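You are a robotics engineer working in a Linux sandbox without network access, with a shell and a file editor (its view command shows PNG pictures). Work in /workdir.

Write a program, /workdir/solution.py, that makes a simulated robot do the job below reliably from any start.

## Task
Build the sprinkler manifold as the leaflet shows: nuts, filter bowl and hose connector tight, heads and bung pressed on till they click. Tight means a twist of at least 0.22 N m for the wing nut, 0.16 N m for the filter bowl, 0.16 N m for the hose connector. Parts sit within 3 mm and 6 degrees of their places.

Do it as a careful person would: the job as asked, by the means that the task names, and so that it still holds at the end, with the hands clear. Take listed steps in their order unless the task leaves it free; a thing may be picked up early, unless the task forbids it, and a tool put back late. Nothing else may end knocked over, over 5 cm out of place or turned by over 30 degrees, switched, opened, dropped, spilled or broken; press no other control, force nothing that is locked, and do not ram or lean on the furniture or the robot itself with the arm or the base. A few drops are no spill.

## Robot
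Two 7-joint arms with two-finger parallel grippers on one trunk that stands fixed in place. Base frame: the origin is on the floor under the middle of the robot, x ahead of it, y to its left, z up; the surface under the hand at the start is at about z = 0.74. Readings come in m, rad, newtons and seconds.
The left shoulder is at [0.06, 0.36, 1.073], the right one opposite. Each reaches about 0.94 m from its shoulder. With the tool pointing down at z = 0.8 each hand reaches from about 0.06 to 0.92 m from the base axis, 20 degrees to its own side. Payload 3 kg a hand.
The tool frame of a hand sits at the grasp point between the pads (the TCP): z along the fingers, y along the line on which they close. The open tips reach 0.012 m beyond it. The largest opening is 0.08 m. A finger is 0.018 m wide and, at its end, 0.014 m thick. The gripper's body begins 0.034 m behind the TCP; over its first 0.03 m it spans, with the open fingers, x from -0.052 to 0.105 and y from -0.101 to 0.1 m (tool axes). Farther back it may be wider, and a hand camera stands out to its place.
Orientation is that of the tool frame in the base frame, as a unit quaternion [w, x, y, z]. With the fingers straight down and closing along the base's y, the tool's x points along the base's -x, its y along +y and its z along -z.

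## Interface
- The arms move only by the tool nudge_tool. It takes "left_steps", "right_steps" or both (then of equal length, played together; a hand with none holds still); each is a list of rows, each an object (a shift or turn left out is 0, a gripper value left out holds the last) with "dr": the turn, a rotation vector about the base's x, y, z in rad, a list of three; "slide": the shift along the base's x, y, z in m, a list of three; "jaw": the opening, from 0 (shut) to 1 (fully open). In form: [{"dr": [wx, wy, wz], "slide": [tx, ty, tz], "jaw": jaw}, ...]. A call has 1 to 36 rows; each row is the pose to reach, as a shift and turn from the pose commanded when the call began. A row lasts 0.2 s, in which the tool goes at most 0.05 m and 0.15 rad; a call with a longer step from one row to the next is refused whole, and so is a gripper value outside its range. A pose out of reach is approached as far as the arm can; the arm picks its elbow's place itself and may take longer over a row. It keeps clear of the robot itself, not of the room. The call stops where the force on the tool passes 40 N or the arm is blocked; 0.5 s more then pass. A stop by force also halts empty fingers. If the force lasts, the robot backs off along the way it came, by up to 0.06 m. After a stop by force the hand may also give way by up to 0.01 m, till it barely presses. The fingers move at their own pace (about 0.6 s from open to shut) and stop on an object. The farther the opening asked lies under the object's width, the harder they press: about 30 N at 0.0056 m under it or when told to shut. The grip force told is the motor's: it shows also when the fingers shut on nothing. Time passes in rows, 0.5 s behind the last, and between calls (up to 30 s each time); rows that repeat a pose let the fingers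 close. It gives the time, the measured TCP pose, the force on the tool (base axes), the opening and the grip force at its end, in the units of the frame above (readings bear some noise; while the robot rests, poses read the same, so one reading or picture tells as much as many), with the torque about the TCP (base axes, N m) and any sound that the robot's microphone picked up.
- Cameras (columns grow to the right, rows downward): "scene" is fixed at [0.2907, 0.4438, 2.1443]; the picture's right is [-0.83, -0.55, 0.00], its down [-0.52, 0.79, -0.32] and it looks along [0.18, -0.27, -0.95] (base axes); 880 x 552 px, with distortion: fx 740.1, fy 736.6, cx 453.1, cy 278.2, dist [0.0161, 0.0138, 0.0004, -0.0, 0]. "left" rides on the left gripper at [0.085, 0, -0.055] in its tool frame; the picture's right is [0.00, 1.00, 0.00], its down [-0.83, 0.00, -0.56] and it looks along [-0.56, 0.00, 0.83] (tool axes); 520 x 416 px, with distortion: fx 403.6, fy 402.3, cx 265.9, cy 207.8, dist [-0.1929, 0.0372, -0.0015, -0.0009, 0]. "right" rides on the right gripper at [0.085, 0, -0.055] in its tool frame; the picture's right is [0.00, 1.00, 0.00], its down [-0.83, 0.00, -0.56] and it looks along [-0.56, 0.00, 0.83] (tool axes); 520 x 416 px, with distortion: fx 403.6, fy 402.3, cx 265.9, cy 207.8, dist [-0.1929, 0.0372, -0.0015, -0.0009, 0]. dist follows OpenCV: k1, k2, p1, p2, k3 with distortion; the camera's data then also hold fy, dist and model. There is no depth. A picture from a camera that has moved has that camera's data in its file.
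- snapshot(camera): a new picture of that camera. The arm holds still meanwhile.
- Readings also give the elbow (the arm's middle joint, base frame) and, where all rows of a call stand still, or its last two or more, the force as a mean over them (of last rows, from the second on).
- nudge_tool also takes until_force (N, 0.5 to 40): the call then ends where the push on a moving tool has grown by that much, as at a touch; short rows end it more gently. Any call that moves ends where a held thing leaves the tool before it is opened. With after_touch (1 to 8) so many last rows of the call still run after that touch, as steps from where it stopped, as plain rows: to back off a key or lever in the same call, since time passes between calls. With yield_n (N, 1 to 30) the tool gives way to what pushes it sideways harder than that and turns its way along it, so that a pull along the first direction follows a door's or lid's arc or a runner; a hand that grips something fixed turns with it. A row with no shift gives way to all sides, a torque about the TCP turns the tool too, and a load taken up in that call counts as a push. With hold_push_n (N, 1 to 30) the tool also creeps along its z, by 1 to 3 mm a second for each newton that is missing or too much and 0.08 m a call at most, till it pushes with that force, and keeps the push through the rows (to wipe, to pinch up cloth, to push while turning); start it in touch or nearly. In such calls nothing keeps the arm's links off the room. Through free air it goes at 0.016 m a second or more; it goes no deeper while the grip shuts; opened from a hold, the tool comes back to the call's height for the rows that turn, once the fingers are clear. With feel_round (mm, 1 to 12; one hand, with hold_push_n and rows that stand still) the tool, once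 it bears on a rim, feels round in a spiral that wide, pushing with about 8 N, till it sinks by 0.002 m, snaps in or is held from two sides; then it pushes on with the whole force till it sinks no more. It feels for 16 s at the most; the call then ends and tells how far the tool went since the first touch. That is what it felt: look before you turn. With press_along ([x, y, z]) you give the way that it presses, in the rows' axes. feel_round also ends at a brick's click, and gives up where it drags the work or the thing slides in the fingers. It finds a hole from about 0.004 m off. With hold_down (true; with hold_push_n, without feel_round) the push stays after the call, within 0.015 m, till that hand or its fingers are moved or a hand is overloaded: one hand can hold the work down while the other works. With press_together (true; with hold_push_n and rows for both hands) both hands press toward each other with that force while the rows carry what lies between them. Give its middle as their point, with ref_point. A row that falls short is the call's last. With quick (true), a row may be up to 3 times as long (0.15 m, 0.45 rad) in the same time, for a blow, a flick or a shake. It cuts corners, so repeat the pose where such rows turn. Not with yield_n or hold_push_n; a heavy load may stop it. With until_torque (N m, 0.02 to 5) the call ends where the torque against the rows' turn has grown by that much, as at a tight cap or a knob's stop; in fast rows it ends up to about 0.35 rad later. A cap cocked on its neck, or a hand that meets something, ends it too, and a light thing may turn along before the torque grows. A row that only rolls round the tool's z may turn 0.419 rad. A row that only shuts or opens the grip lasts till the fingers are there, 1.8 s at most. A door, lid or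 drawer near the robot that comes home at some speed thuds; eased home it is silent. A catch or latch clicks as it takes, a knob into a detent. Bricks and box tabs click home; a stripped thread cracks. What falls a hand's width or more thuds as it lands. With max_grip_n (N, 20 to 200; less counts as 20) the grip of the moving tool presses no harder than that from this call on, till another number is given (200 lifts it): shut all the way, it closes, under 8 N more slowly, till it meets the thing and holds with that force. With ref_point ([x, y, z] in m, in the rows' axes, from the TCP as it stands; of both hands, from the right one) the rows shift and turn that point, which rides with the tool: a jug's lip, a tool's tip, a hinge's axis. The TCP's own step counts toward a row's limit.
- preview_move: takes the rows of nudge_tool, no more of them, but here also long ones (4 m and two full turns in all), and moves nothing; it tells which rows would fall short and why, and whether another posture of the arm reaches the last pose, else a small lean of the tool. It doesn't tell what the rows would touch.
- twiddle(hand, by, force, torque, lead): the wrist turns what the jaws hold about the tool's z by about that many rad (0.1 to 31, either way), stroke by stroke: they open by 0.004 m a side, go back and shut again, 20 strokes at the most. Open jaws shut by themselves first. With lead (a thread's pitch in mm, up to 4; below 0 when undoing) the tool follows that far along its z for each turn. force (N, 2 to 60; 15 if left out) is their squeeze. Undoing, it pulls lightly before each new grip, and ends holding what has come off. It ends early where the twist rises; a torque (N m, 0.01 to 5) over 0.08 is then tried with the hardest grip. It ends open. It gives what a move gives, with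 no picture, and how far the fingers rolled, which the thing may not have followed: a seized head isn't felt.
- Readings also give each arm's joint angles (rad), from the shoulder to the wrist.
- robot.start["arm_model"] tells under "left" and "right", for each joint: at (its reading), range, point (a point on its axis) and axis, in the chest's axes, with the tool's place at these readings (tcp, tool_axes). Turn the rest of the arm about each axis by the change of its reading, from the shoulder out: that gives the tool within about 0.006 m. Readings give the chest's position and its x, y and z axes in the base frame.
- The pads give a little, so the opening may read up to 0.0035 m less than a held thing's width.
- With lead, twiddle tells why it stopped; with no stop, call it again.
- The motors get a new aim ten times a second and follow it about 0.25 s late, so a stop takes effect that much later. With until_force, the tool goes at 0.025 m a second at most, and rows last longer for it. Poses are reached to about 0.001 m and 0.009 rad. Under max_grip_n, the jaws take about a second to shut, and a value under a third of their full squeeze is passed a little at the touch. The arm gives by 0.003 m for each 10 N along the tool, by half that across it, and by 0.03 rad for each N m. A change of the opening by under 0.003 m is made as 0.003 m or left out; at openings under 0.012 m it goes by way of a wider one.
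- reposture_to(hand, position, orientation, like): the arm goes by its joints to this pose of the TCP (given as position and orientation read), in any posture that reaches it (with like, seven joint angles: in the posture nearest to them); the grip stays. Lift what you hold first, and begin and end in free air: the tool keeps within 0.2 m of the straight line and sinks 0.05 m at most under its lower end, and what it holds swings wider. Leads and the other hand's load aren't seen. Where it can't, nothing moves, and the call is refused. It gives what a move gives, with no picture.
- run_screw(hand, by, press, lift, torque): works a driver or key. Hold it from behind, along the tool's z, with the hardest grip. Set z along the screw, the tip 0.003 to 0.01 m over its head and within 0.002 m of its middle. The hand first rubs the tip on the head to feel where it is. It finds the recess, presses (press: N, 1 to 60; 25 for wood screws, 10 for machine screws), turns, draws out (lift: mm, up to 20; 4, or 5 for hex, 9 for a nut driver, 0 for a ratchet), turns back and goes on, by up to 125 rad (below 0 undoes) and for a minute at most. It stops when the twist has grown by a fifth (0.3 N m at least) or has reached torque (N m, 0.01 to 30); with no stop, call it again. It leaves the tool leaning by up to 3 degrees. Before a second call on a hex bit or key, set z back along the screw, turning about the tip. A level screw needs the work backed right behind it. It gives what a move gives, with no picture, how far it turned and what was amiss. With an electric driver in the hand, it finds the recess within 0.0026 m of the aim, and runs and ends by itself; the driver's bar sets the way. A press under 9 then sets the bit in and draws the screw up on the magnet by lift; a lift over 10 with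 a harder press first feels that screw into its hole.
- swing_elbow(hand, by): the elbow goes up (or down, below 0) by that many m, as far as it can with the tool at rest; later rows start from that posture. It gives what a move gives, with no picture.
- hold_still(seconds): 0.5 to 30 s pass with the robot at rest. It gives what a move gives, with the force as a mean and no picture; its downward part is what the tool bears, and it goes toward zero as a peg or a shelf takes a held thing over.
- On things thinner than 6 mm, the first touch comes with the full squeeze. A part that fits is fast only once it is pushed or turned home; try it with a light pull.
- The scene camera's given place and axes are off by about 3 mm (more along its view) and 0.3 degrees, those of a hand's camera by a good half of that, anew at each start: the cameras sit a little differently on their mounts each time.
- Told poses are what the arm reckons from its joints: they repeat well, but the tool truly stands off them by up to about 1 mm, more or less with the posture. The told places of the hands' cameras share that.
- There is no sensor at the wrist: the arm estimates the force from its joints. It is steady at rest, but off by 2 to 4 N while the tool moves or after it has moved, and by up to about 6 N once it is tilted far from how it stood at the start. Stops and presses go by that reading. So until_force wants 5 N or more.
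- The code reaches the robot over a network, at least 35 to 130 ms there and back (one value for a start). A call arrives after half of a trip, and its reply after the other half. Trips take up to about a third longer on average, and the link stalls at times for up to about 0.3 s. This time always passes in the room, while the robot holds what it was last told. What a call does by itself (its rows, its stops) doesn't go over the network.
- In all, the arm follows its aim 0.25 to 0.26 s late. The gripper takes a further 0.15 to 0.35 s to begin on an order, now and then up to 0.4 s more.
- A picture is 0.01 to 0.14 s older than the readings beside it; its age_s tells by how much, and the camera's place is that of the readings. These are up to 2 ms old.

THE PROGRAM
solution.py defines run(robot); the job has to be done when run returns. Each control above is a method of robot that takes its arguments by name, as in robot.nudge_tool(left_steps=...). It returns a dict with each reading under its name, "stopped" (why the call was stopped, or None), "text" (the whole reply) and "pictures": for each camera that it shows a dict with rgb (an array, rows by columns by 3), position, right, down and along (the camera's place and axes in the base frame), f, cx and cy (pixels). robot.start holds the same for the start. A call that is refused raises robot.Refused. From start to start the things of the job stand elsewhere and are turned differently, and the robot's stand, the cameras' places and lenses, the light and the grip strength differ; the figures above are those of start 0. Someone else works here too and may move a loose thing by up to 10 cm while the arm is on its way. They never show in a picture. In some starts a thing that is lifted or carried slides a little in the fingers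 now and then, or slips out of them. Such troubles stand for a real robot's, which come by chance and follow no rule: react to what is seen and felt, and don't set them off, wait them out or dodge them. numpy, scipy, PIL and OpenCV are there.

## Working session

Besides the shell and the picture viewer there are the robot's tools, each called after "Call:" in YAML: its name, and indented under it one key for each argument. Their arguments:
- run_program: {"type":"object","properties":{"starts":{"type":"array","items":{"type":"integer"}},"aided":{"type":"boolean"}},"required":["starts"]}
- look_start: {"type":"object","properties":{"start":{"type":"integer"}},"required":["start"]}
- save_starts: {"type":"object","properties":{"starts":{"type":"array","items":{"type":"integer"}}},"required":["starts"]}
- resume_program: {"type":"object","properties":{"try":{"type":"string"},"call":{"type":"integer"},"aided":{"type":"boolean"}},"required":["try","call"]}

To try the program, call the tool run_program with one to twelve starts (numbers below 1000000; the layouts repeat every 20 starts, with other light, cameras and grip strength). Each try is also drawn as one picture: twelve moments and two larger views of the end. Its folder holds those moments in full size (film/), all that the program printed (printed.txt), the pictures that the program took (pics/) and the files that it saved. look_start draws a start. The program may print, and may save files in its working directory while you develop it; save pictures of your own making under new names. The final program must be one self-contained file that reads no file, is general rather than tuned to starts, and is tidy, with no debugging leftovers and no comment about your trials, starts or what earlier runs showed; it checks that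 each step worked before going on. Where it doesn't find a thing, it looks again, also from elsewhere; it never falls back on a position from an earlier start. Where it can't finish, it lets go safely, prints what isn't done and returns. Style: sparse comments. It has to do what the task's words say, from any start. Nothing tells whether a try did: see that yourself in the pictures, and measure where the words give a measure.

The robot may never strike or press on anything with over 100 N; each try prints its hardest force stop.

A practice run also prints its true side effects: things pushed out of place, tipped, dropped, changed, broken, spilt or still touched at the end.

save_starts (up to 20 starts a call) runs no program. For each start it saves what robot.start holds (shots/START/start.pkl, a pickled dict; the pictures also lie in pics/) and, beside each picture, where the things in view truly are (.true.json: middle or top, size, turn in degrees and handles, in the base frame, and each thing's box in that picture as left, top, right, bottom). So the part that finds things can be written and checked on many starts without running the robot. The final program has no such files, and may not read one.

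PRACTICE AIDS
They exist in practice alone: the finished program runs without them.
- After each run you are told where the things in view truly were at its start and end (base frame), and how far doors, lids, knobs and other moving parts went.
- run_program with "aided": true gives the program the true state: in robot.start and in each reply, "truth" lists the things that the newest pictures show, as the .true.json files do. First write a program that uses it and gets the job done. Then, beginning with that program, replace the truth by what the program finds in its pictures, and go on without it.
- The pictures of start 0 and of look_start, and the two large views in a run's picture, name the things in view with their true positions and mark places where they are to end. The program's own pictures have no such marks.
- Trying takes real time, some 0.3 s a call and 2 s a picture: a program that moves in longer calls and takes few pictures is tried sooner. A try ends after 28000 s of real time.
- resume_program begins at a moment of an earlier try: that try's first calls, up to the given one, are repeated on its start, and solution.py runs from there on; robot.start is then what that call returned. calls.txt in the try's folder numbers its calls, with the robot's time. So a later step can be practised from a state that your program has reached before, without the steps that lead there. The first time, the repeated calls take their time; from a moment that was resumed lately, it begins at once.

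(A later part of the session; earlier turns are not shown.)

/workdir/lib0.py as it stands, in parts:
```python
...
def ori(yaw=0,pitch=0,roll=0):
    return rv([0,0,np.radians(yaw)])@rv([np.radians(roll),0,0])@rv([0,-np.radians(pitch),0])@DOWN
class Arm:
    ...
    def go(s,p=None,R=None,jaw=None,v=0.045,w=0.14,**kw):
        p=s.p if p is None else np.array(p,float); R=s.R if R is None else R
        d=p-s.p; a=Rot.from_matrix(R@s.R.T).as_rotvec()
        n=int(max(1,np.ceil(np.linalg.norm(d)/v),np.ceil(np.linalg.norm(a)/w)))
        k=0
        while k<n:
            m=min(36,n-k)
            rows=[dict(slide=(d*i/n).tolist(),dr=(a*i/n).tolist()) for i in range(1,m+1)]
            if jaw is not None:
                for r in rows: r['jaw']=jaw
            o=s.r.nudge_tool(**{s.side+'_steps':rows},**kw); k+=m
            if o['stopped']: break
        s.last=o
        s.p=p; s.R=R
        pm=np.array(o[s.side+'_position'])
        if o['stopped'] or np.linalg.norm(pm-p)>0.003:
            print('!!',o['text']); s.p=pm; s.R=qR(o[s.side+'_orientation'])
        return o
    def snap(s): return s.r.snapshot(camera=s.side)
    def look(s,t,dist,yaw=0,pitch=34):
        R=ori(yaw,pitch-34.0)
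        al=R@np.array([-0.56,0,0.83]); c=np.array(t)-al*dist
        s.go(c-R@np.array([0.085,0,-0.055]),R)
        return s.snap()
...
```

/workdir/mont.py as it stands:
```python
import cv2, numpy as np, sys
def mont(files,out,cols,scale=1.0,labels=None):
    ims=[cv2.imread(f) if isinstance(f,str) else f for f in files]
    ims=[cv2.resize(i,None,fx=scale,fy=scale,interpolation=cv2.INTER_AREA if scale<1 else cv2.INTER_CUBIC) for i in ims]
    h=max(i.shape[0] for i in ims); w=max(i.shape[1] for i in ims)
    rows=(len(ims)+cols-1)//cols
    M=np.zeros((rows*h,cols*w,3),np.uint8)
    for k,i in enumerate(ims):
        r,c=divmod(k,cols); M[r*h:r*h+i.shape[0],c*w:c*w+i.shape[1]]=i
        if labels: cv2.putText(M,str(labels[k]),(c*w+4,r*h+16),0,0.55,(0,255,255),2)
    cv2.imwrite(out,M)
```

View /workdir/v/a.png

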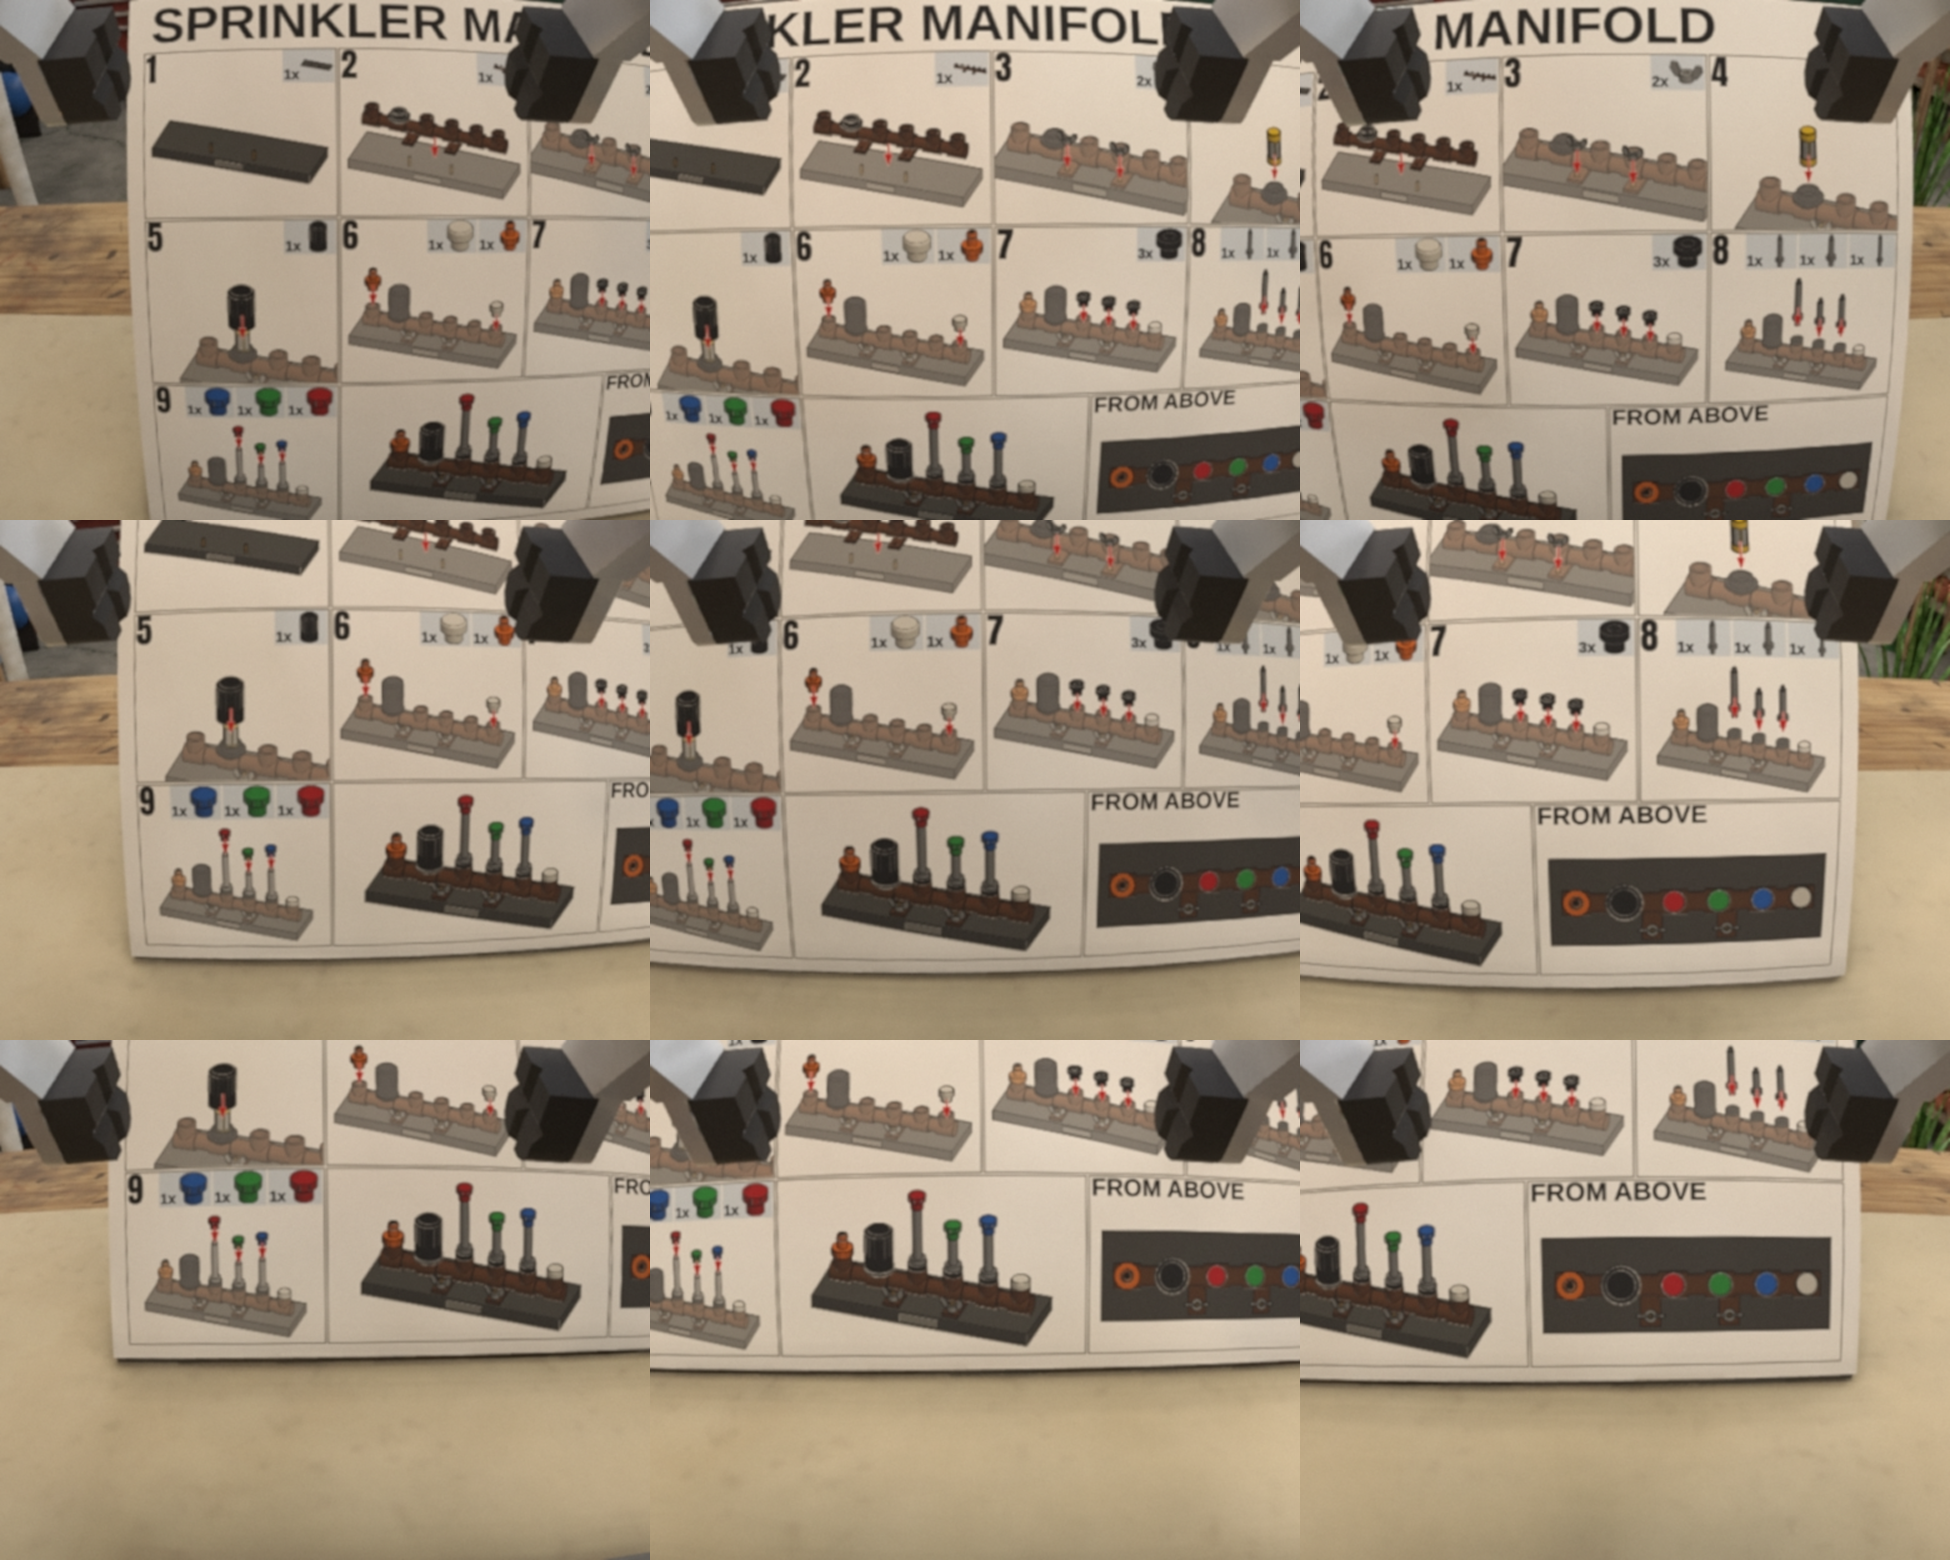

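View /workdir/v/b.png

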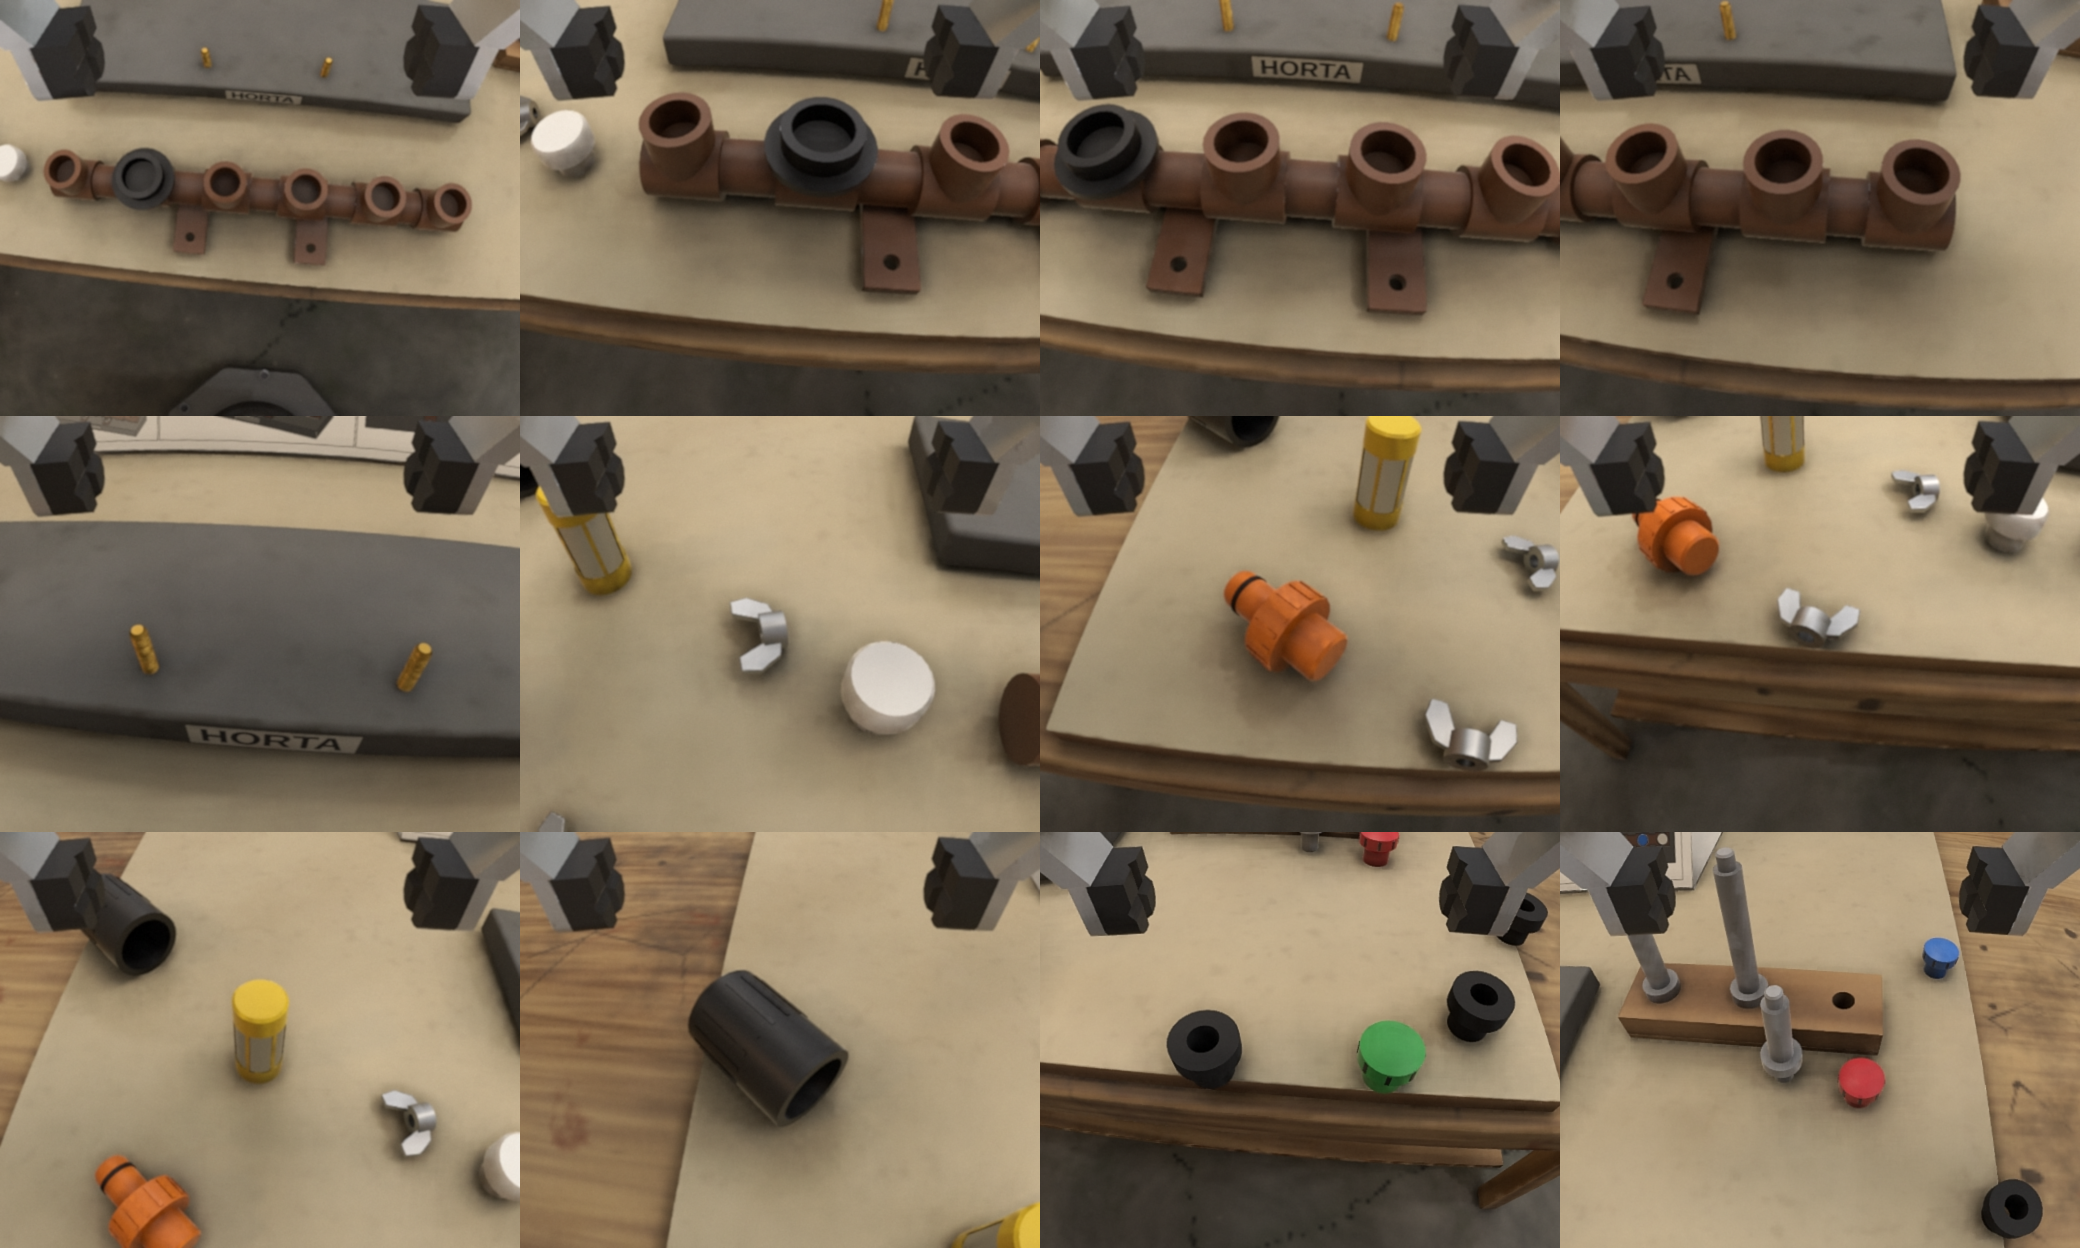

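```bash
cd /workdir; which gcc g++ cc clang
cat > e2.py <<'E'
def run(robot):
    L=Arm(robot,'left'); R=Arm(robot,'right')
    t0=time.time()
    L.go([0.5,0.2,1.1],ori())
    R.go([0.5,-0.1,1.1],ori(90,0))
    R.go([0.5,-0.03,1.2],ori(90,56)); R.snap()
    L.go(R=ori(-90,0)); R.snap()
    L.go(jaw=0.25); L.go(); R.snap()
    L.go(jaw=0.0); L.go(); R.snap()
    L.go(R=ori(-180,0)); R.snap()
    L.go(R=ori(-90,0))
    R.go([0.5,-0.15,1.1],ori(90,0))
    R.go([0.5,-0.35,1.1],ori(0,0))
    L.go(R=ori(0,0))
    print('time',time.time()-t0)
    for yaw,pitches,spot in ((-90,(0,15,25,35,45),(0.80,0.26)),(-90,(-30,-45,-60,-70,-80),(0.72,0.24))):
      for pt in pitches:
        L.go([spot[0],spot[1],0.90],ori(yaw,0) if pt==pitches[0] else None,jaw=0.4)
        L.go(R=ori(yaw,pt))
        L.go([spot[0],spot[1],0.83])
        p=L.p.copy()
        o=L.go([spot[0],spot[1],0.75],v=0.004,until_force=6)
        print('PITCH',pt,o['left_position'],o['left_force'],o['left_ft_torque'],o['left_joint angles'],time.time()-t0)
        L.go([spot[0],spot[1],0.90])
E
cat lib0.py e2.py > solution.py
```

```text
which: no gcc in (/usr/local/sbin:/usr/local/bin:/usr/sbin:/usr/bin:/sbin:/bin)
which: no g++ in (/usr/local/sbin:/usr/local/bin:/usr/sbin:/usr/bin:/sbin:/bin)
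which: no cc in (/usr/local/sbin:/usr/local/bin:/usr/sbin:/usr/bin:/sbin:/bin)
which: no clang in (/usr/local/sbin:/usr/local/bin:/usr/sbin:/usr/bin:/sbin:/bin)
```

Call:
run_program:
  starts: [3]

```text
start 3: the program ran to its end; ended at 108 s after 68 calls; force stops 0; side effects: none; picture: runs/004_start3/film.png
truly, at the start (base frame, m): manifold pipe middle [0.5, 0.001, 0.775], turned -95.0 degrees; rubber grommet middle [0.45, -0.403, 0.763], turned -4.0 degrees; long riser middle [0.655, -0.308, 0.818], turned -95.0 degrees; rubber grommet middle [0.427, -0.283, 0.763], turned -141.0 degrees; short riser middle [0.609, -0.33, 0.792], turned -18.0 degrees; rubber grommet middle [0.519, -0.45, 0.763], turned -9.0 degrees; medium riser middle [0.661, -0.249, 0.808], turned -95.0 degrees; filter screen middle [0.604, 0.317, 0.779], turned 92.0 degrees; wing nut middle [0.568, 0.244, 0.759], turned -169.0 degrees; wing nut middle [0.484, 0.299, 0.759], turned 69.0 degrees; red sprinkler head middle [0.595, -0.376, 0.765], turned 173.0 degrees; green sprinkler head middle [0.423, -0.357, 0.765], turned -102.0 degrees; blue sprinkler head middle [0.701, -0.443, 0.765], turned -123.0 degrees; filter bowl middle [0.698, 0.404, 0.773], turned -138.0 degrees; hose connector middle [0.527, 0.364, 0.768], turned 47.0 degrees; flushing bung middle [0.538, 0.202, 0.765], turned -119.0 degrees
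truly, at the end (base frame, m): manifold pipe middle [0.5, 0.001, 0.775], turned -95.0 degrees; rubber grommet middle [0.45, -0.403, 0.763], turned -4.0 degrees; long riser middle [0.655, -0.308, 0.818], turned -95.0 degrees; rubber grommet middle [0.427, -0.283, 0.763], turned -141.0 degrees; short riser middle [0.609, -0.33, 0.792], turned -18.0 degrees; rubber grommet middle [0.519, -0.45, 0.763], turned -9.0 degrees; medium riser middle [0.661, -0.249, 0.808], turned -95.0 degrees; filter screen middle [0.604, 0.317, 0.779], turned 92.0 degrees; wing nut middle [0.568, 0.244, 0.759], turned -169.0 degrees; wing nut middle [0.484, 0.299, 0.759], turned 69.0 degrees; red sprinkler head middle [0.595, -0.376, 0.765], turned 173.0 degrees; green sprinkler head middle [0.423, -0.357, 0.765], turned -102.0 degrees; blue sprinkler head middle [0.701, -0.443, 0.765], turned -123.0 degrees; filter bowl middle [0.698, 0.404, 0.773], turned -138.0 degrees; hose connector middle [0.527, 0.364, 0.768], turned 47.0 degrees; flushing bung middle [0.538, 0.202, 0.765], turned -119.0 degrees
 row 13 (left hand): the force on the tool changed by as much as was asked; the commanded pose now lies on the row's line, as far along as the tool got
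PITCH -60 [0.7199, 0.2403, 0.7868] [-2.5, 1.3, 0.5] [0.23, -0.53, -0.34] [0.504, 1.094, -0.134, 1.23, -0.805, 1.44, -0.778] 60.0053391456604
!! t: 101.0
left_position: [0.7199, 0.2392, 0.8017]
left_orientation: [-0.404, 0.579, 0.579, 0.408]
left_force: [-2.4, 0.9, -0.2]
left_ft_torque: [0.53, -0.34, -0.18]
left_opening: 0.0319
left_gripper_force: 0.0
left_joint angles: [0.567, 1.171, -0.183, 1.133, -0.866, 1.585, -0.787]
left_elbow: [0.3402, 0.1993, 1.121]
right_position: [0.5001, -0.3497, 1.0997]
right_orientation: [0.0, 0.002, 1.0, 0.002]
right_force: [-1.3, 0.1, 0.6]
right_ft_torque: [-0.09, -0.27, -0.02]
right_opening: 0.0799
right_gripper_force: 0.1
right_joint angles: [-0.03, -0.347, 0.047, 2.365, 0.021, 1.124, 0.009]
right_elbow: [0.0299, -0.3551, 1.3977]
left joints allow a turn about the tool's z of: [2.793, -3.316]
chest position: [-0.0002, 0.0001, 1.0729]
chest axes: [[1.0, 0.0, 0.0], [0.0, 1.0, 0.0], [0.0, 0.0, 1.0]]
stopped in row 9 (left hand): the force on the tool changed by as much as was asked; the commanded pose now lies on the row's line, as far along as the tool got
PITCH -70 [0.7199, 0.2392, 0.8017] [-2.4, 0.9, -0.2] [0.53, -0.34, -0.18] [0.567, 1.171, -0.183, 1.133, -0.866, 1.585, -0.787] 63.57066106796265
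!! t: 107.0
left_position: [0.7203, 0.24, 0.8146]
left_orientation: [-0.456, 0.542, 0.542, 0.453]
left_force: [-3.8, 2.5, -1.0]
left_ft_torque: [0.74, -0.33, -0.44]
left_opening: 0.0319
left_gripper_force: 0.1
left_joint angles: [0.611, 1.274, -0.236, 1.007, -0.915, 1.731, -0.834]
left_elbow: [0.3381, 0.189, 1.0891]
right_position: [0.5, -0.3497, 1.0997]
right_orientation: [0.0, 0.002, 1.0, 0.002]
right_force: [-1.3, 1.3, 0.1]
right_ft_torque: [-0.16, -0.14, 0.0]
right_opening: 0.0799
right_gripper_force: 0.0
right_joint angles: [-0.03, -0.347, 0.047, 2.365, 0.021, 1.124, 0.009]
right_elbow: [0.0299, -0.3551, 1.3977]
left joints allow a turn about the tool's z of: [2.793, -2.967]
chest position: [-0.0002, 0.0001, 1.0729]
chest axes: [[1.0, 0.0, 0.0], [0.0, 1.0, 0.0], [0.0, 0.0, 1.0]]
stopped in row 6 (left hand): the force on the tool changed by as much as was asked; the commanded pose now lies on the row's line, as far along as the tool got
PITCH -80 [0.7203, 0.24, 0.8146] [-3.8, 2.5, -1.0] [0.74, -0.33, -0.44] [0.611, 1.274, -0.236, 1.007, -0.915, 1.731, -0.834] 67.23725414276123
```

```bash
cd /workdir; d=$(ls -d runs/* | tail -1); grep -E "PITCH|time|stopp|reach" $d/printed.txt | cut -c1-220; python3 -c "
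from mont import *
import glob
f=sorted(glob.glob('$d/pics/*_right.png'))[1:]
mont([cv2.imread(x)[::-1,::-1].copy() for x in f],'v/a.png',3,1.0)"
```

```text
time 18.13696789741516
stopped in row 18 (left hand): the force on the tool changed by as much as was asked; the commanded pose now lies on the row's line, as far along as the tool got
PITCH 0 [0.7996, 0.2602, 0.7643] [0.6, 0.0, 0.1] [0.02, -0.18, 0.02] [0.084, 1.044, 0.072, 1.244, -0.089, 0.857, -1.396] 23.26760721206665
stopped in row 18 (left hand): the force on the tool changed by as much as was asked; the commanded pose now lies on the row's line, as far along as the tool got
PITCH 15 [0.8003, 0.2601, 0.7662] [0.6, -0.5, 0.7] [0.08, -0.11, 0.03] [-0.07, 1.049, 0.223, 1.271, 0.096, 0.82, -1.595] 28.663710832595825
stopped in row 18 (left hand): the force on the tool changed by as much as was asked; the commanded pose now lies on the row's line, as far along as the tool got
PITCH 25 [0.8002, 0.2602, 0.7669] [-0.8, 0.1, 0.1] [-0.05, -0.18, -0.07] [-0.171, 1.079, 0.325, 1.264, 0.204, 0.84, -1.723] 34.183491230010986
stopped in row 18 (left hand): the force on the tool changed by as much as was asked; the commanded pose now lies on the row's line, as far along as the tool got
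PITCH 35 [0.7999, 0.2602, 0.7671] [1.1, 1.6, 0.4] [-0.06, 0.07, -0.01] [-0.264, 1.126, 0.419, 1.241, 0.304, 0.876, -1.836] 39.55078983306885
stopped in row 14 (left hand): the force on the tool changed by as much as was asked; the commanded pose now lies on the row's line, as far along as the tool got
PITCH 45 [0.8003, 0.2594, 0.7847] [-0.2, -0.3, 0.8] [0.2, -0.07, -0.15] [-0.349, 1.154, 0.51, 1.227, 0.394, 0.942, -1.927] 44.03016781806946
stopped in row 17 (left hand): the force on the tool changed by as much as was asked; the commanded pose now lies on the row's line, as far along as the tool got
PITCH -30 [0.7202, 0.24, 0.7671] [-2.4, 0.5, 0.5] [0.09, -0.46, -0.18] [0.302, 0.901, -0.021, 1.508, -0.586, 0.981, -0.892] 50.44368052482605
stopped in row 18 (left hand): the force on the tool changed by as much as was asked; the commanded pose now lies on the row's line, as far along as the tool got
PITCH -45 [0.7196, 0.24, 0.7671] [-2.9, 1.8, 0.4] [0.25, -0.56, -0.11] [0.412, 1.0, -0.077, 1.372, -0.716, 1.204, -0.794] 55.64398741722107
stopped in row 13 (left hand): the force on the tool changed by as much as was asked; the commanded pose now lies on the row's line, as far along as the tool got
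PITCH -60 [0.7199, 0.2403, 0.7868] [-2.5, 1.3, 0.5] [0.23, -0.53, -0.34] [0.504, 1.094, -0.134, 1.23, -0.805, 1.44, -0.778] 60.0053391456604
stopped in row 9 (left hand): the force on the tool changed by as much as was asked; the commanded pose now lies on the row's line, as far along as the tool got
PITCH -70 [0.7199, 0.2392, 0.8017] [-2.4, 0.9, -0.2] [0.53, -0.34, -0.18] [0.567, 1.171, -0.183, 1.133, -0.866, 1.585, -0.787] 63.57066106796265
stopped in row 6 (left hand): the force on the tool changed by as much as was asked; the commanded pose now lies on the row's line, as far along as the tool got
PITCH -80 [0.7203, 0.24, 0.8146] [-3.8, 2.5, -1.0] [0.74, -0.33, -0.44] [0.611, 1.274, -0.236, 1.007, -0.915, 1.731, -0.834] 67.23725414276123
```

View /workdir/v/a.png

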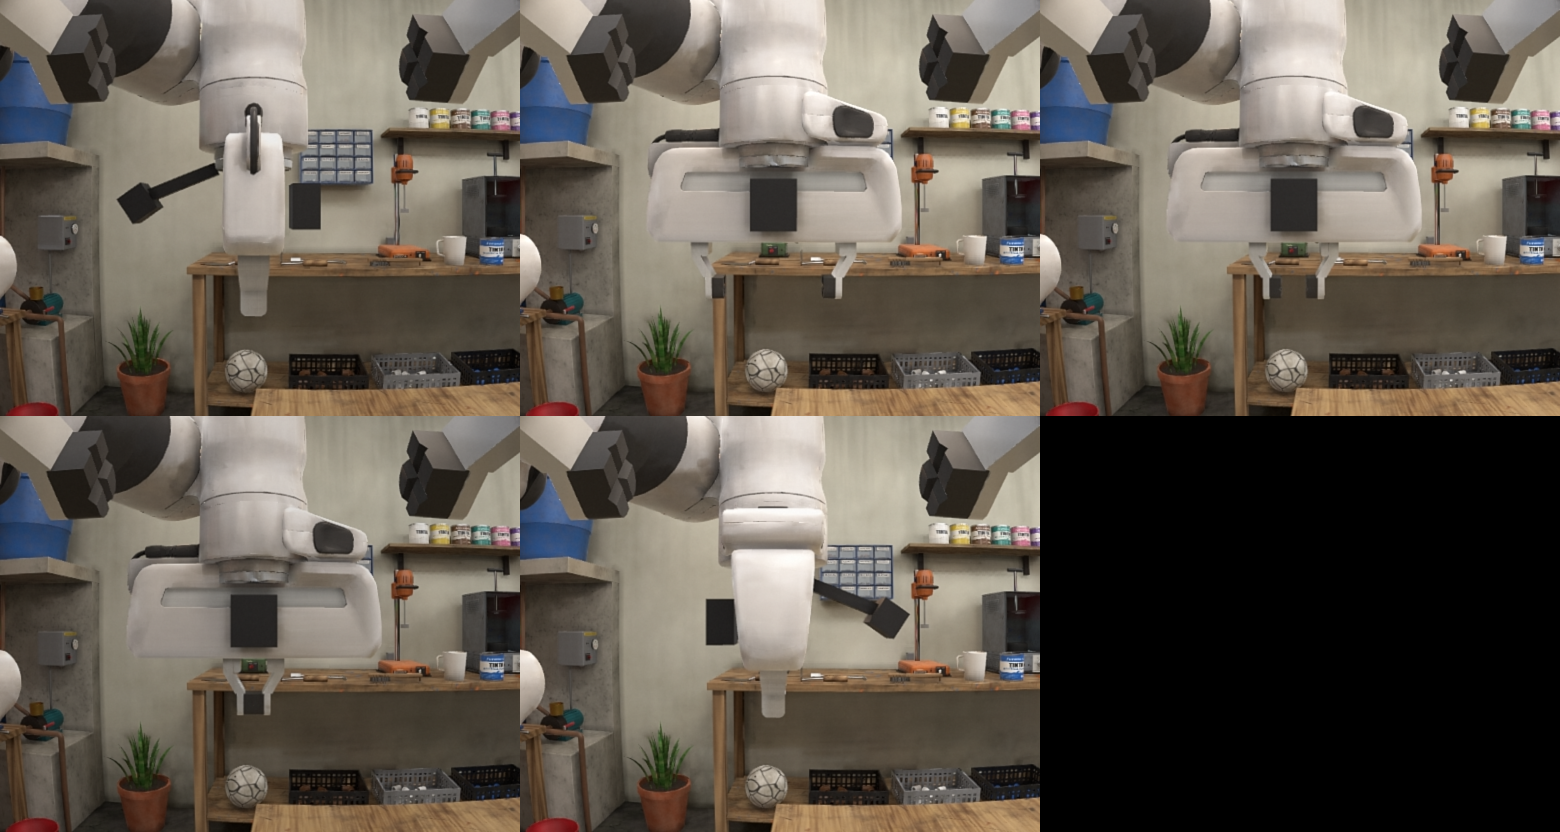

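```bash
cd /workdir
sed -i "s/print('!!',o\['text'\]);/print('!!',o['stopped'],[l for l in o['text'].split('\\\\n') if 'reach' in l]);/" lib0.py; grep '!!' lib0.py
cat > e3.py <<'E'
def run(robot):
    L=Arm(robot,'left'); R=Arm(robot,'right')
    R.go([0.45,-0.32,1.0],ori(0,56))
    R.look([0.425,-0.283,0.775],0.12,0,90)
    R.look([0.425,-0.357,0.775],0.12,0,90)
    R.go(R.p+[0,0,0.12])
    R.look([0.609,-0.33,0.815],0.16,0,85)
    R.go(R.p+[-0.05,0,0.1])
    R.go([0.45,-0.1,1.0])
    R.look([0.49,-0.10,0.785],0.15,-5,90)
    R.look([0.50,-0.02,0.785],0.15,-5,90)
    R.go([0.45,-0.1,1.0])
    R.go([0.5,-0.35,1.05],ori())
    L.go([0.45,0.15,1.0],ori(0,56))
    L.look([0.51,0.11,0.785],0.15,-5,90)
    L.look([0.538,0.202,0.78],0.13,0,90)
    L.go(L.p+[0,0,0.05])
    L.look([0.604,0.317,0.795],0.14,0,80)
    L.go([0.5,0.3,1.0],ori())
    L.look([0.568,0.244,0.76],0.125,0,0)
    L.go(L.p+[0,0,0.05])
    L.look([0.484,0.299,0.76],0.125,0,0)
    L.go(L.p+[0,0,0.05])
    L.look([0.527,0.364,0.768],0.14,0,0)
    L.go(L.p+[0,0,0.08])
    L.look([0.698,0.404,0.773],0.16,0,0)
    L.go(L.p+[0,0,0.08])
    for y in (0.1,0.0,-0.1):
        L.look([0.5+y*0.09,y,0.78],0.17,0,0)
    L.look([0.6,0.0,0.78],0.4,0,0)
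    L.look([0.6,0.0,0.79],0.16,0,65)
    L.go([0.5,0.3,1.05],ori())
E
cat lib0.py e3.py > solution.py
```

```text
            print('!!',o['stopped'],[l for l in o['text'].split('\n') if 'reach' in l]); s.p=pm; s.R=qR(o[s.side+'_orientation'])
```

Call:
run_program:
  starts: [3]

```text
start 3: the program ran to its end; ended at 50 s after 48 calls; force stops 1, the hardest at 40 N; side effects: none; picture: runs/005_start3/film.png
truly, at the start (base frame, m): manifold pipe middle [0.5, 0.001, 0.775], turned -95.0 degrees; rubber grommet middle [0.45, -0.403, 0.763], turned -4.0 degrees; long riser middle [0.655, -0.308, 0.818], turned -95.0 degrees; rubber grommet middle [0.427, -0.283, 0.763], turned -141.0 degrees; short riser middle [0.609, -0.33, 0.792], turned -18.0 degrees; rubber grommet middle [0.519, -0.45, 0.763], turned -9.0 degrees; medium riser middle [0.661, -0.249, 0.808], turned -95.0 degrees; filter screen middle [0.604, 0.317, 0.779], turned 92.0 degrees; wing nut middle [0.568, 0.244, 0.759], turned -169.0 degrees; wing nut middle [0.484, 0.299, 0.759], turned 69.0 degrees; red sprinkler head middle [0.595, -0.376, 0.765], turned 173.0 degrees; green sprinkler head middle [0.423, -0.357, 0.765], turned -102.0 degrees; blue sprinkler head middle [0.701, -0.443, 0.765], turned -123.0 degrees; filter bowl middle [0.698, 0.404, 0.773], turned -138.0 degrees; hose connector middle [0.527, 0.364, 0.768], turned 47.0 degrees; flushing bung middle [0.538, 0.202, 0.765], turned -119.0 degrees
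truly, at the end (base frame, m): manifold pipe middle [0.5, 0.001, 0.775], turned -95.0 degrees; rubber grommet middle [0.45, -0.403, 0.763], turned -4.0 degrees; long riser middle [0.655, -0.308, 0.818], turned -95.0 degrees; rubber grommet middle [0.427, -0.283, 0.763], turned -141.0 degrees; short riser middle [0.609, -0.33, 0.792], turned -18.0 degrees; rubber grommet middle [0.519, -0.45, 0.763], turned -9.0 degrees; medium riser middle [0.661, -0.249, 0.808], turned -95.0 degrees; filter screen middle [0.604, 0.317, 0.779], turned 92.0 degrees; wing nut middle [0.568, 0.244, 0.759], turned -169.0 degrees; wing nut middle [0.484, 0.299, 0.759], turned 69.0 degrees; red sprinkler head middle [0.595, -0.376, 0.765], turned 173.0 degrees; green sprinkler head middle [0.423, -0.357, 0.765], turned -102.0 degrees; blue sprinkler head middle [0.701, -0.443, 0.765], turned -123.0 degrees; filter bowl middle [0.698, 0.404, 0.773], turned -138.0 degrees; hose connector middle [0.527, 0.364, 0.768], turned 47.0 degrees; flushing bung middle [0.538, 0.202, 0.765], turned -119.0 degrees
!! None ["right hand out of reach, approached as far as the arm can: row 4 (row 4: the arm would meet the robot's body; short by 0.024 m and 0.0 rad)"]
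!! None ['right hand out of reach, approached as far as the arm can: row 1 (row 1: joint 2, 5 at its end (1 is at the shoulder); short by 0.029 m and 0.0 rad)']
!! None ["right hand out of reach, approached as far as the arm can: row 2 (row 2: the arm would meet the robot's body; short by 0.034 m and 0.0 rad)"]
!! None ["right hand out of reach, approached as far as the arm can: row 1 (row 1: the arm would meet the robot's body; short by 0.032 m and 0.017 rad)"]
!! None ["right hand out of reach, approached as far as the arm can: row 1 (row 1: the arm would meet the robot's body; short by 0.033 m and 0.0 rad)"]
!! None ['right hand out of reach, approached as far as the arm can: row 5 (row 5: joint 6 at its end (1 is at the shoulder); short by 0.027 m and 0.105 rad)']
!! None ['left hand out of reach, approached as far as the arm can: row 2 (row 2: joint 6 at its end (1 is at the shoulder); short by 0.01 m and 0.017 rad)']
!! None ['left hand out of reach, approached as far as the arm can: row 1 (row 1: joint 6 at its end (1 is at the shoulder); short by 0.042 m and 0.0 rad)']
!! None ['left hand out of reach, approached as far as the arm can: row 2 (row 2: joint 6 at its end (1 is at the shoulder); short by 0.035 m and 0.017 rad)']
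!! stopped in row 3 (left hand): the force on the tool passed its limit at 40 N (the readings are from after the stop); the commanded pose is now the measured one []
!! None ['left hand out of reach, approached as far as the arm can: row 1 (row 1: the arm is stretched; short by 0.03 m and 0.0 rad)']
!! None ['left hand out of reach, approached as far as the arm can: row 6 (row 6: the arm is stretched; short by 0.015 m and 0.0 rad)']
```

```bash
cd /workdir; d=$(ls -d runs/* | tail -1); ls $d/pics | grep png | tr '\n' ' '; python3 -c "
from mont import *
import glob
f=sorted(glob.glob('$d/pics/*.png'))[3:]
mont([cv2.imread(x)[::-1,::-1].copy() for x in f],'v/a.png',5,0.75,[x[-13:-4] for x in f])"
```

```text
000_left.png 000_right.png 000_scene.png 004_right.png 006_right.png 009_right.png 014_right.png 016_right.png 022_left.png 024_left.png 028_left.png 032_left.png 035_left.png 038_left.png 042_left.png 046_left.png 048_left.png 050_left.png 052_left.png 055_left.png 
```

View /workdir/v/a.png

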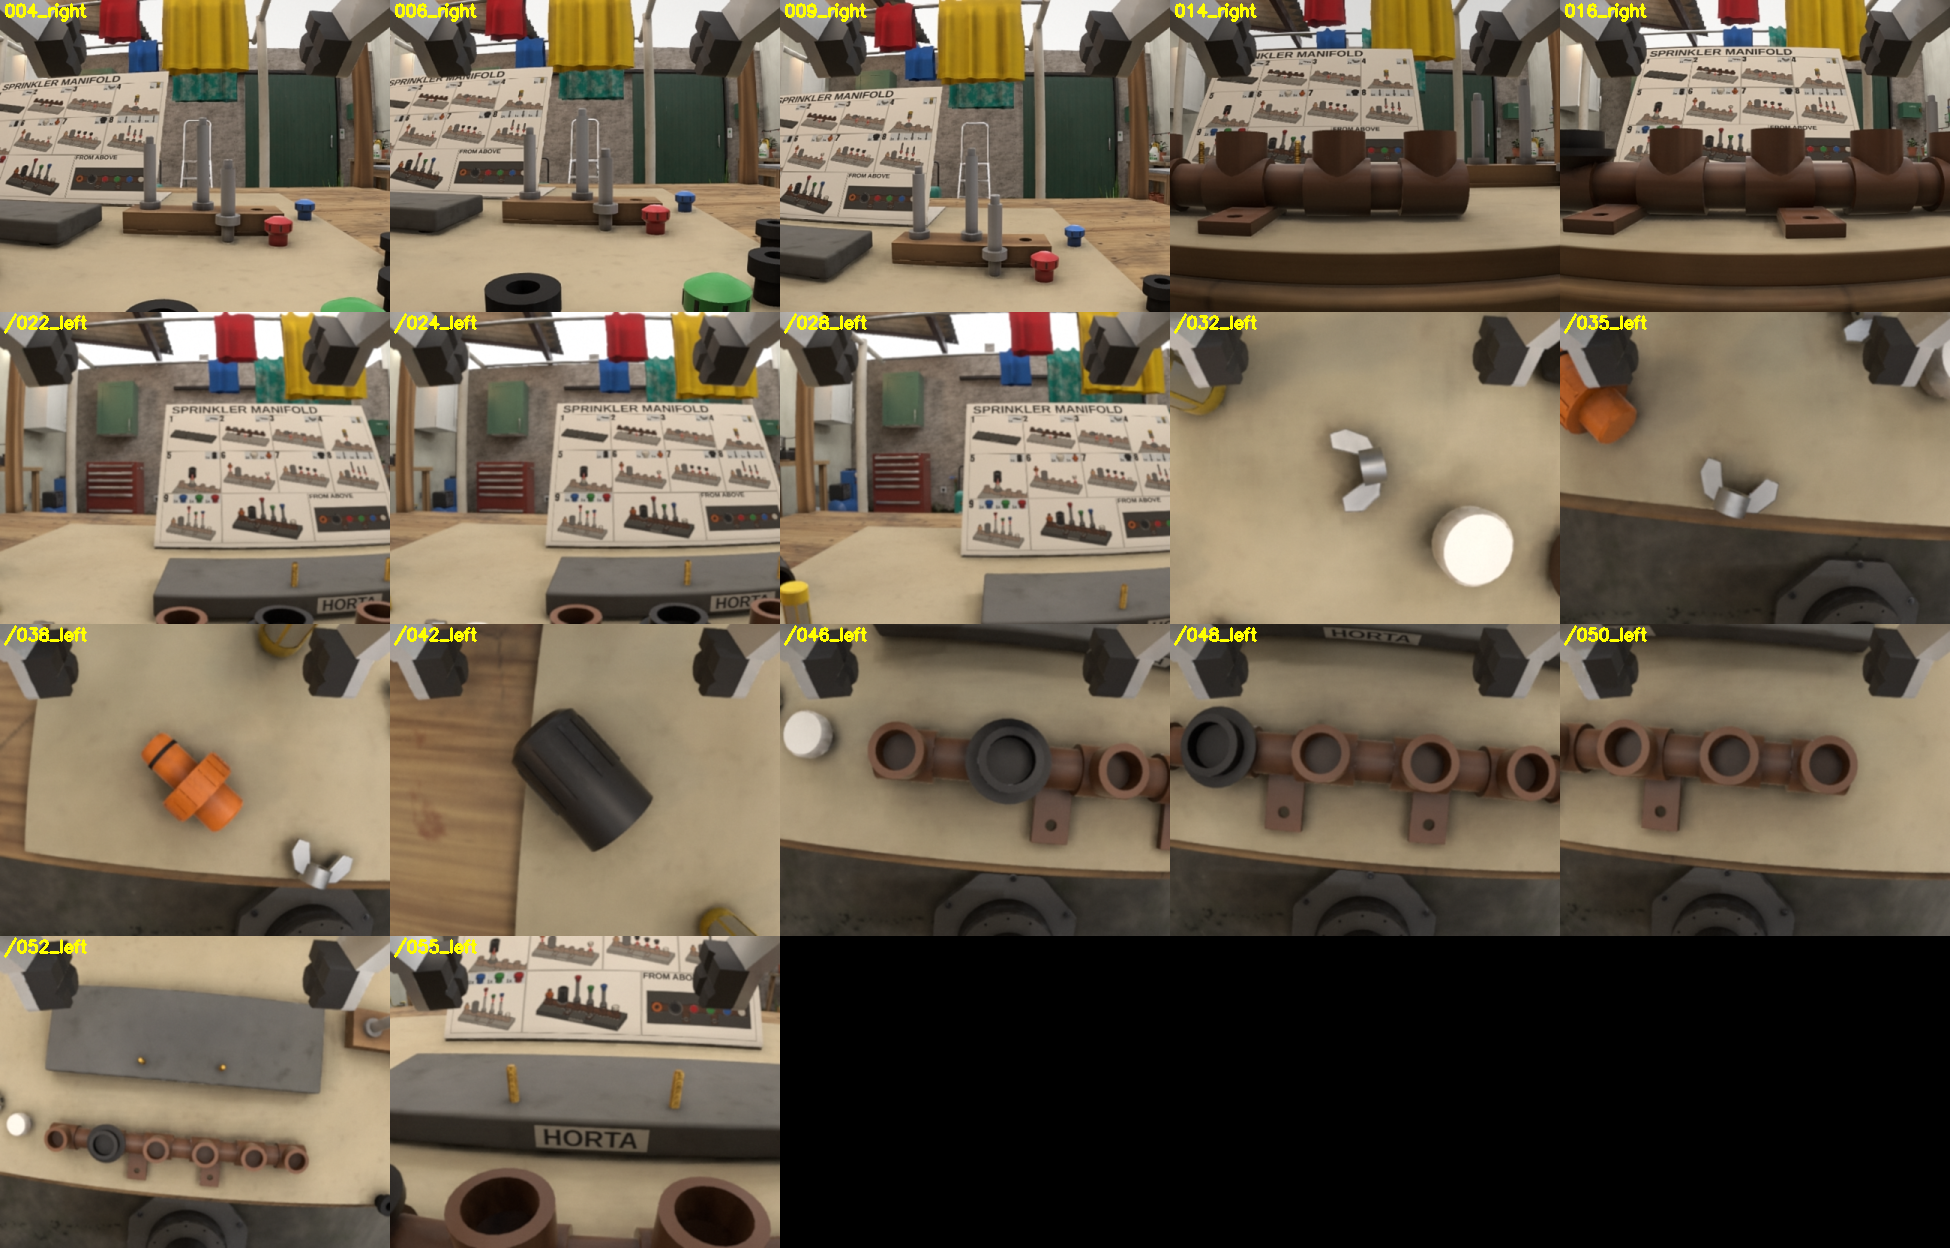

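```bash
cd /workdir; cat > dev.py <<'E'
import cv2, numpy as np, json, glob, pickle
from mont import mont
def load(f):
    d=json.load(open(f.replace('.png','.json')))
    d={k:(np.array(v) if isinstance(v,list) else v) for k,v in d.items()}
    d['rgb']=cv2.imread(f)[:,:,::-1].copy(); return d
def proj(d,P):
    P=np.asarray(P,float)-d['position']; z=P@d['along']; x=P@d['right']/z; y=P@d['down']/z
    k1,k2,p1,p2,k3=d['dist']; r=x*x+y*y; s=1+k1*r+k2*r*r
    return np.stack([d['f']*(x*s+2*p1*x*y+p2*(r+2*x*x))+d['cx'],d['fy']*(y*s+p1*(r+2*y*y)+2*p2*x*y)+d['cy']],-1)
def rect(d,o,u,v,ur,vr,s=8,grid=5,gamma=1.0):
    U,V=np.meshgrid(np.arange(ur[0],ur[1],1/s),np.arange(vr[1],vr[0],-1/s))
    P=np.array(o)+(U[...,None]*np.array(u)+V[...,None]*np.array(v))/1000
    m=proj(d,P).astype(np.float32)
    im=cv2.remap(d['rgb'][:,:,::-1].copy(),m[...,0],m[...,1],cv2.INTER_CUBIC)
    im=(255*(im/255.)**gamma).astype(np.uint8)
    for a in range(int(np.ceil(ur[0]/grid))*grid,ur[1],grid):
        for b in range(int(np.ceil(vr[0]/grid))*grid,vr[1],grid):
            x=int((a-ur[0])*s); y=int((vr[1]-b)*s)
            cv2.circle(im,(x,y),1 if (a or b) else 3,(255,255,0) if (a%(2*grid) or b%(2*grid)) else (0,0,255),-1)
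        if a%(2*grid)==0: cv2.putText(im,str(a),(int((a-ur[0])*s)-8,12),0,0.4,(255,0,0),1)
    for b in range(int(np.ceil(vr[0]/grid))*grid,vr[1],grid):
        if b%(2*grid)==0: cv2.putText(im,str(b),(0,int((vr[1]-b)*s)+4),0,0.4,(255,0,0),1)
    return im
def ax(yaw):
    a=np.radians(yaw); return np.array([np.cos(a),np.sin(a),0]),np.array([-np.sin(a),np.cos(a),0])
Z=np.array([0,0,1.])
E
python3 -c "
from dev import *
D='runs/005_start3/pics/'
ims=[]
for f,c,yaw in (('032',[0.568,0.244,0.7595],-169),('035',[0.484,0.299,0.7595],69)):
    u,v=ax(yaw); ims.append(rect(load(D+f+'_left.png'),c,u,v,(-25,25),(-25,25),12))
u,v=ax(47); ims.append(rect(load(D+'038_left.png'),[0.527,0.364,0.768],u,v,(-30,30),(-30,30),10))
u,v=ax(-138); ims.append(rect(load(D+'042_left.png'),[0.698,0.404,0.7735],u,v,(-37,37),(-37,37),8,gamma=0.6))
mont(ims,'v/a.png',2)
u,v=ax(-95)
ims=[rect(load(D+'046_left.png'),[0.5,0.001,0.798],u,v,(-165,-5),(-40,40),6,gamma=0.7),rect(load(D+'048_left.png'),[0.5,0.001,0.798],u,v,(-80,80),(-40,40),6,gamma=0.7),rect(load(D+'050_left.png'),[0.5,0.001,0.798],u,v,(5,165),(-40,40),6,gamma=0.7),rect(load(D+'048_left.png'),[0.5,0.001,0.756],u,v,(-80,80),(-40,40),6,gamma=0.7)]
c=np.array([0.5,0.001,0.752])+v*0.014
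ims+=[rect(load(D+'014_right.png'),c,u,Z,(5,165),(-10,70),6,gamma=0.6),rect(load(D+'016_right.png'),c,u,Z,(-90,70),(-10,70),6,gamma=0.6)]
mont(ims,'v/b.png',2)
"
```

```text
(no output)
```

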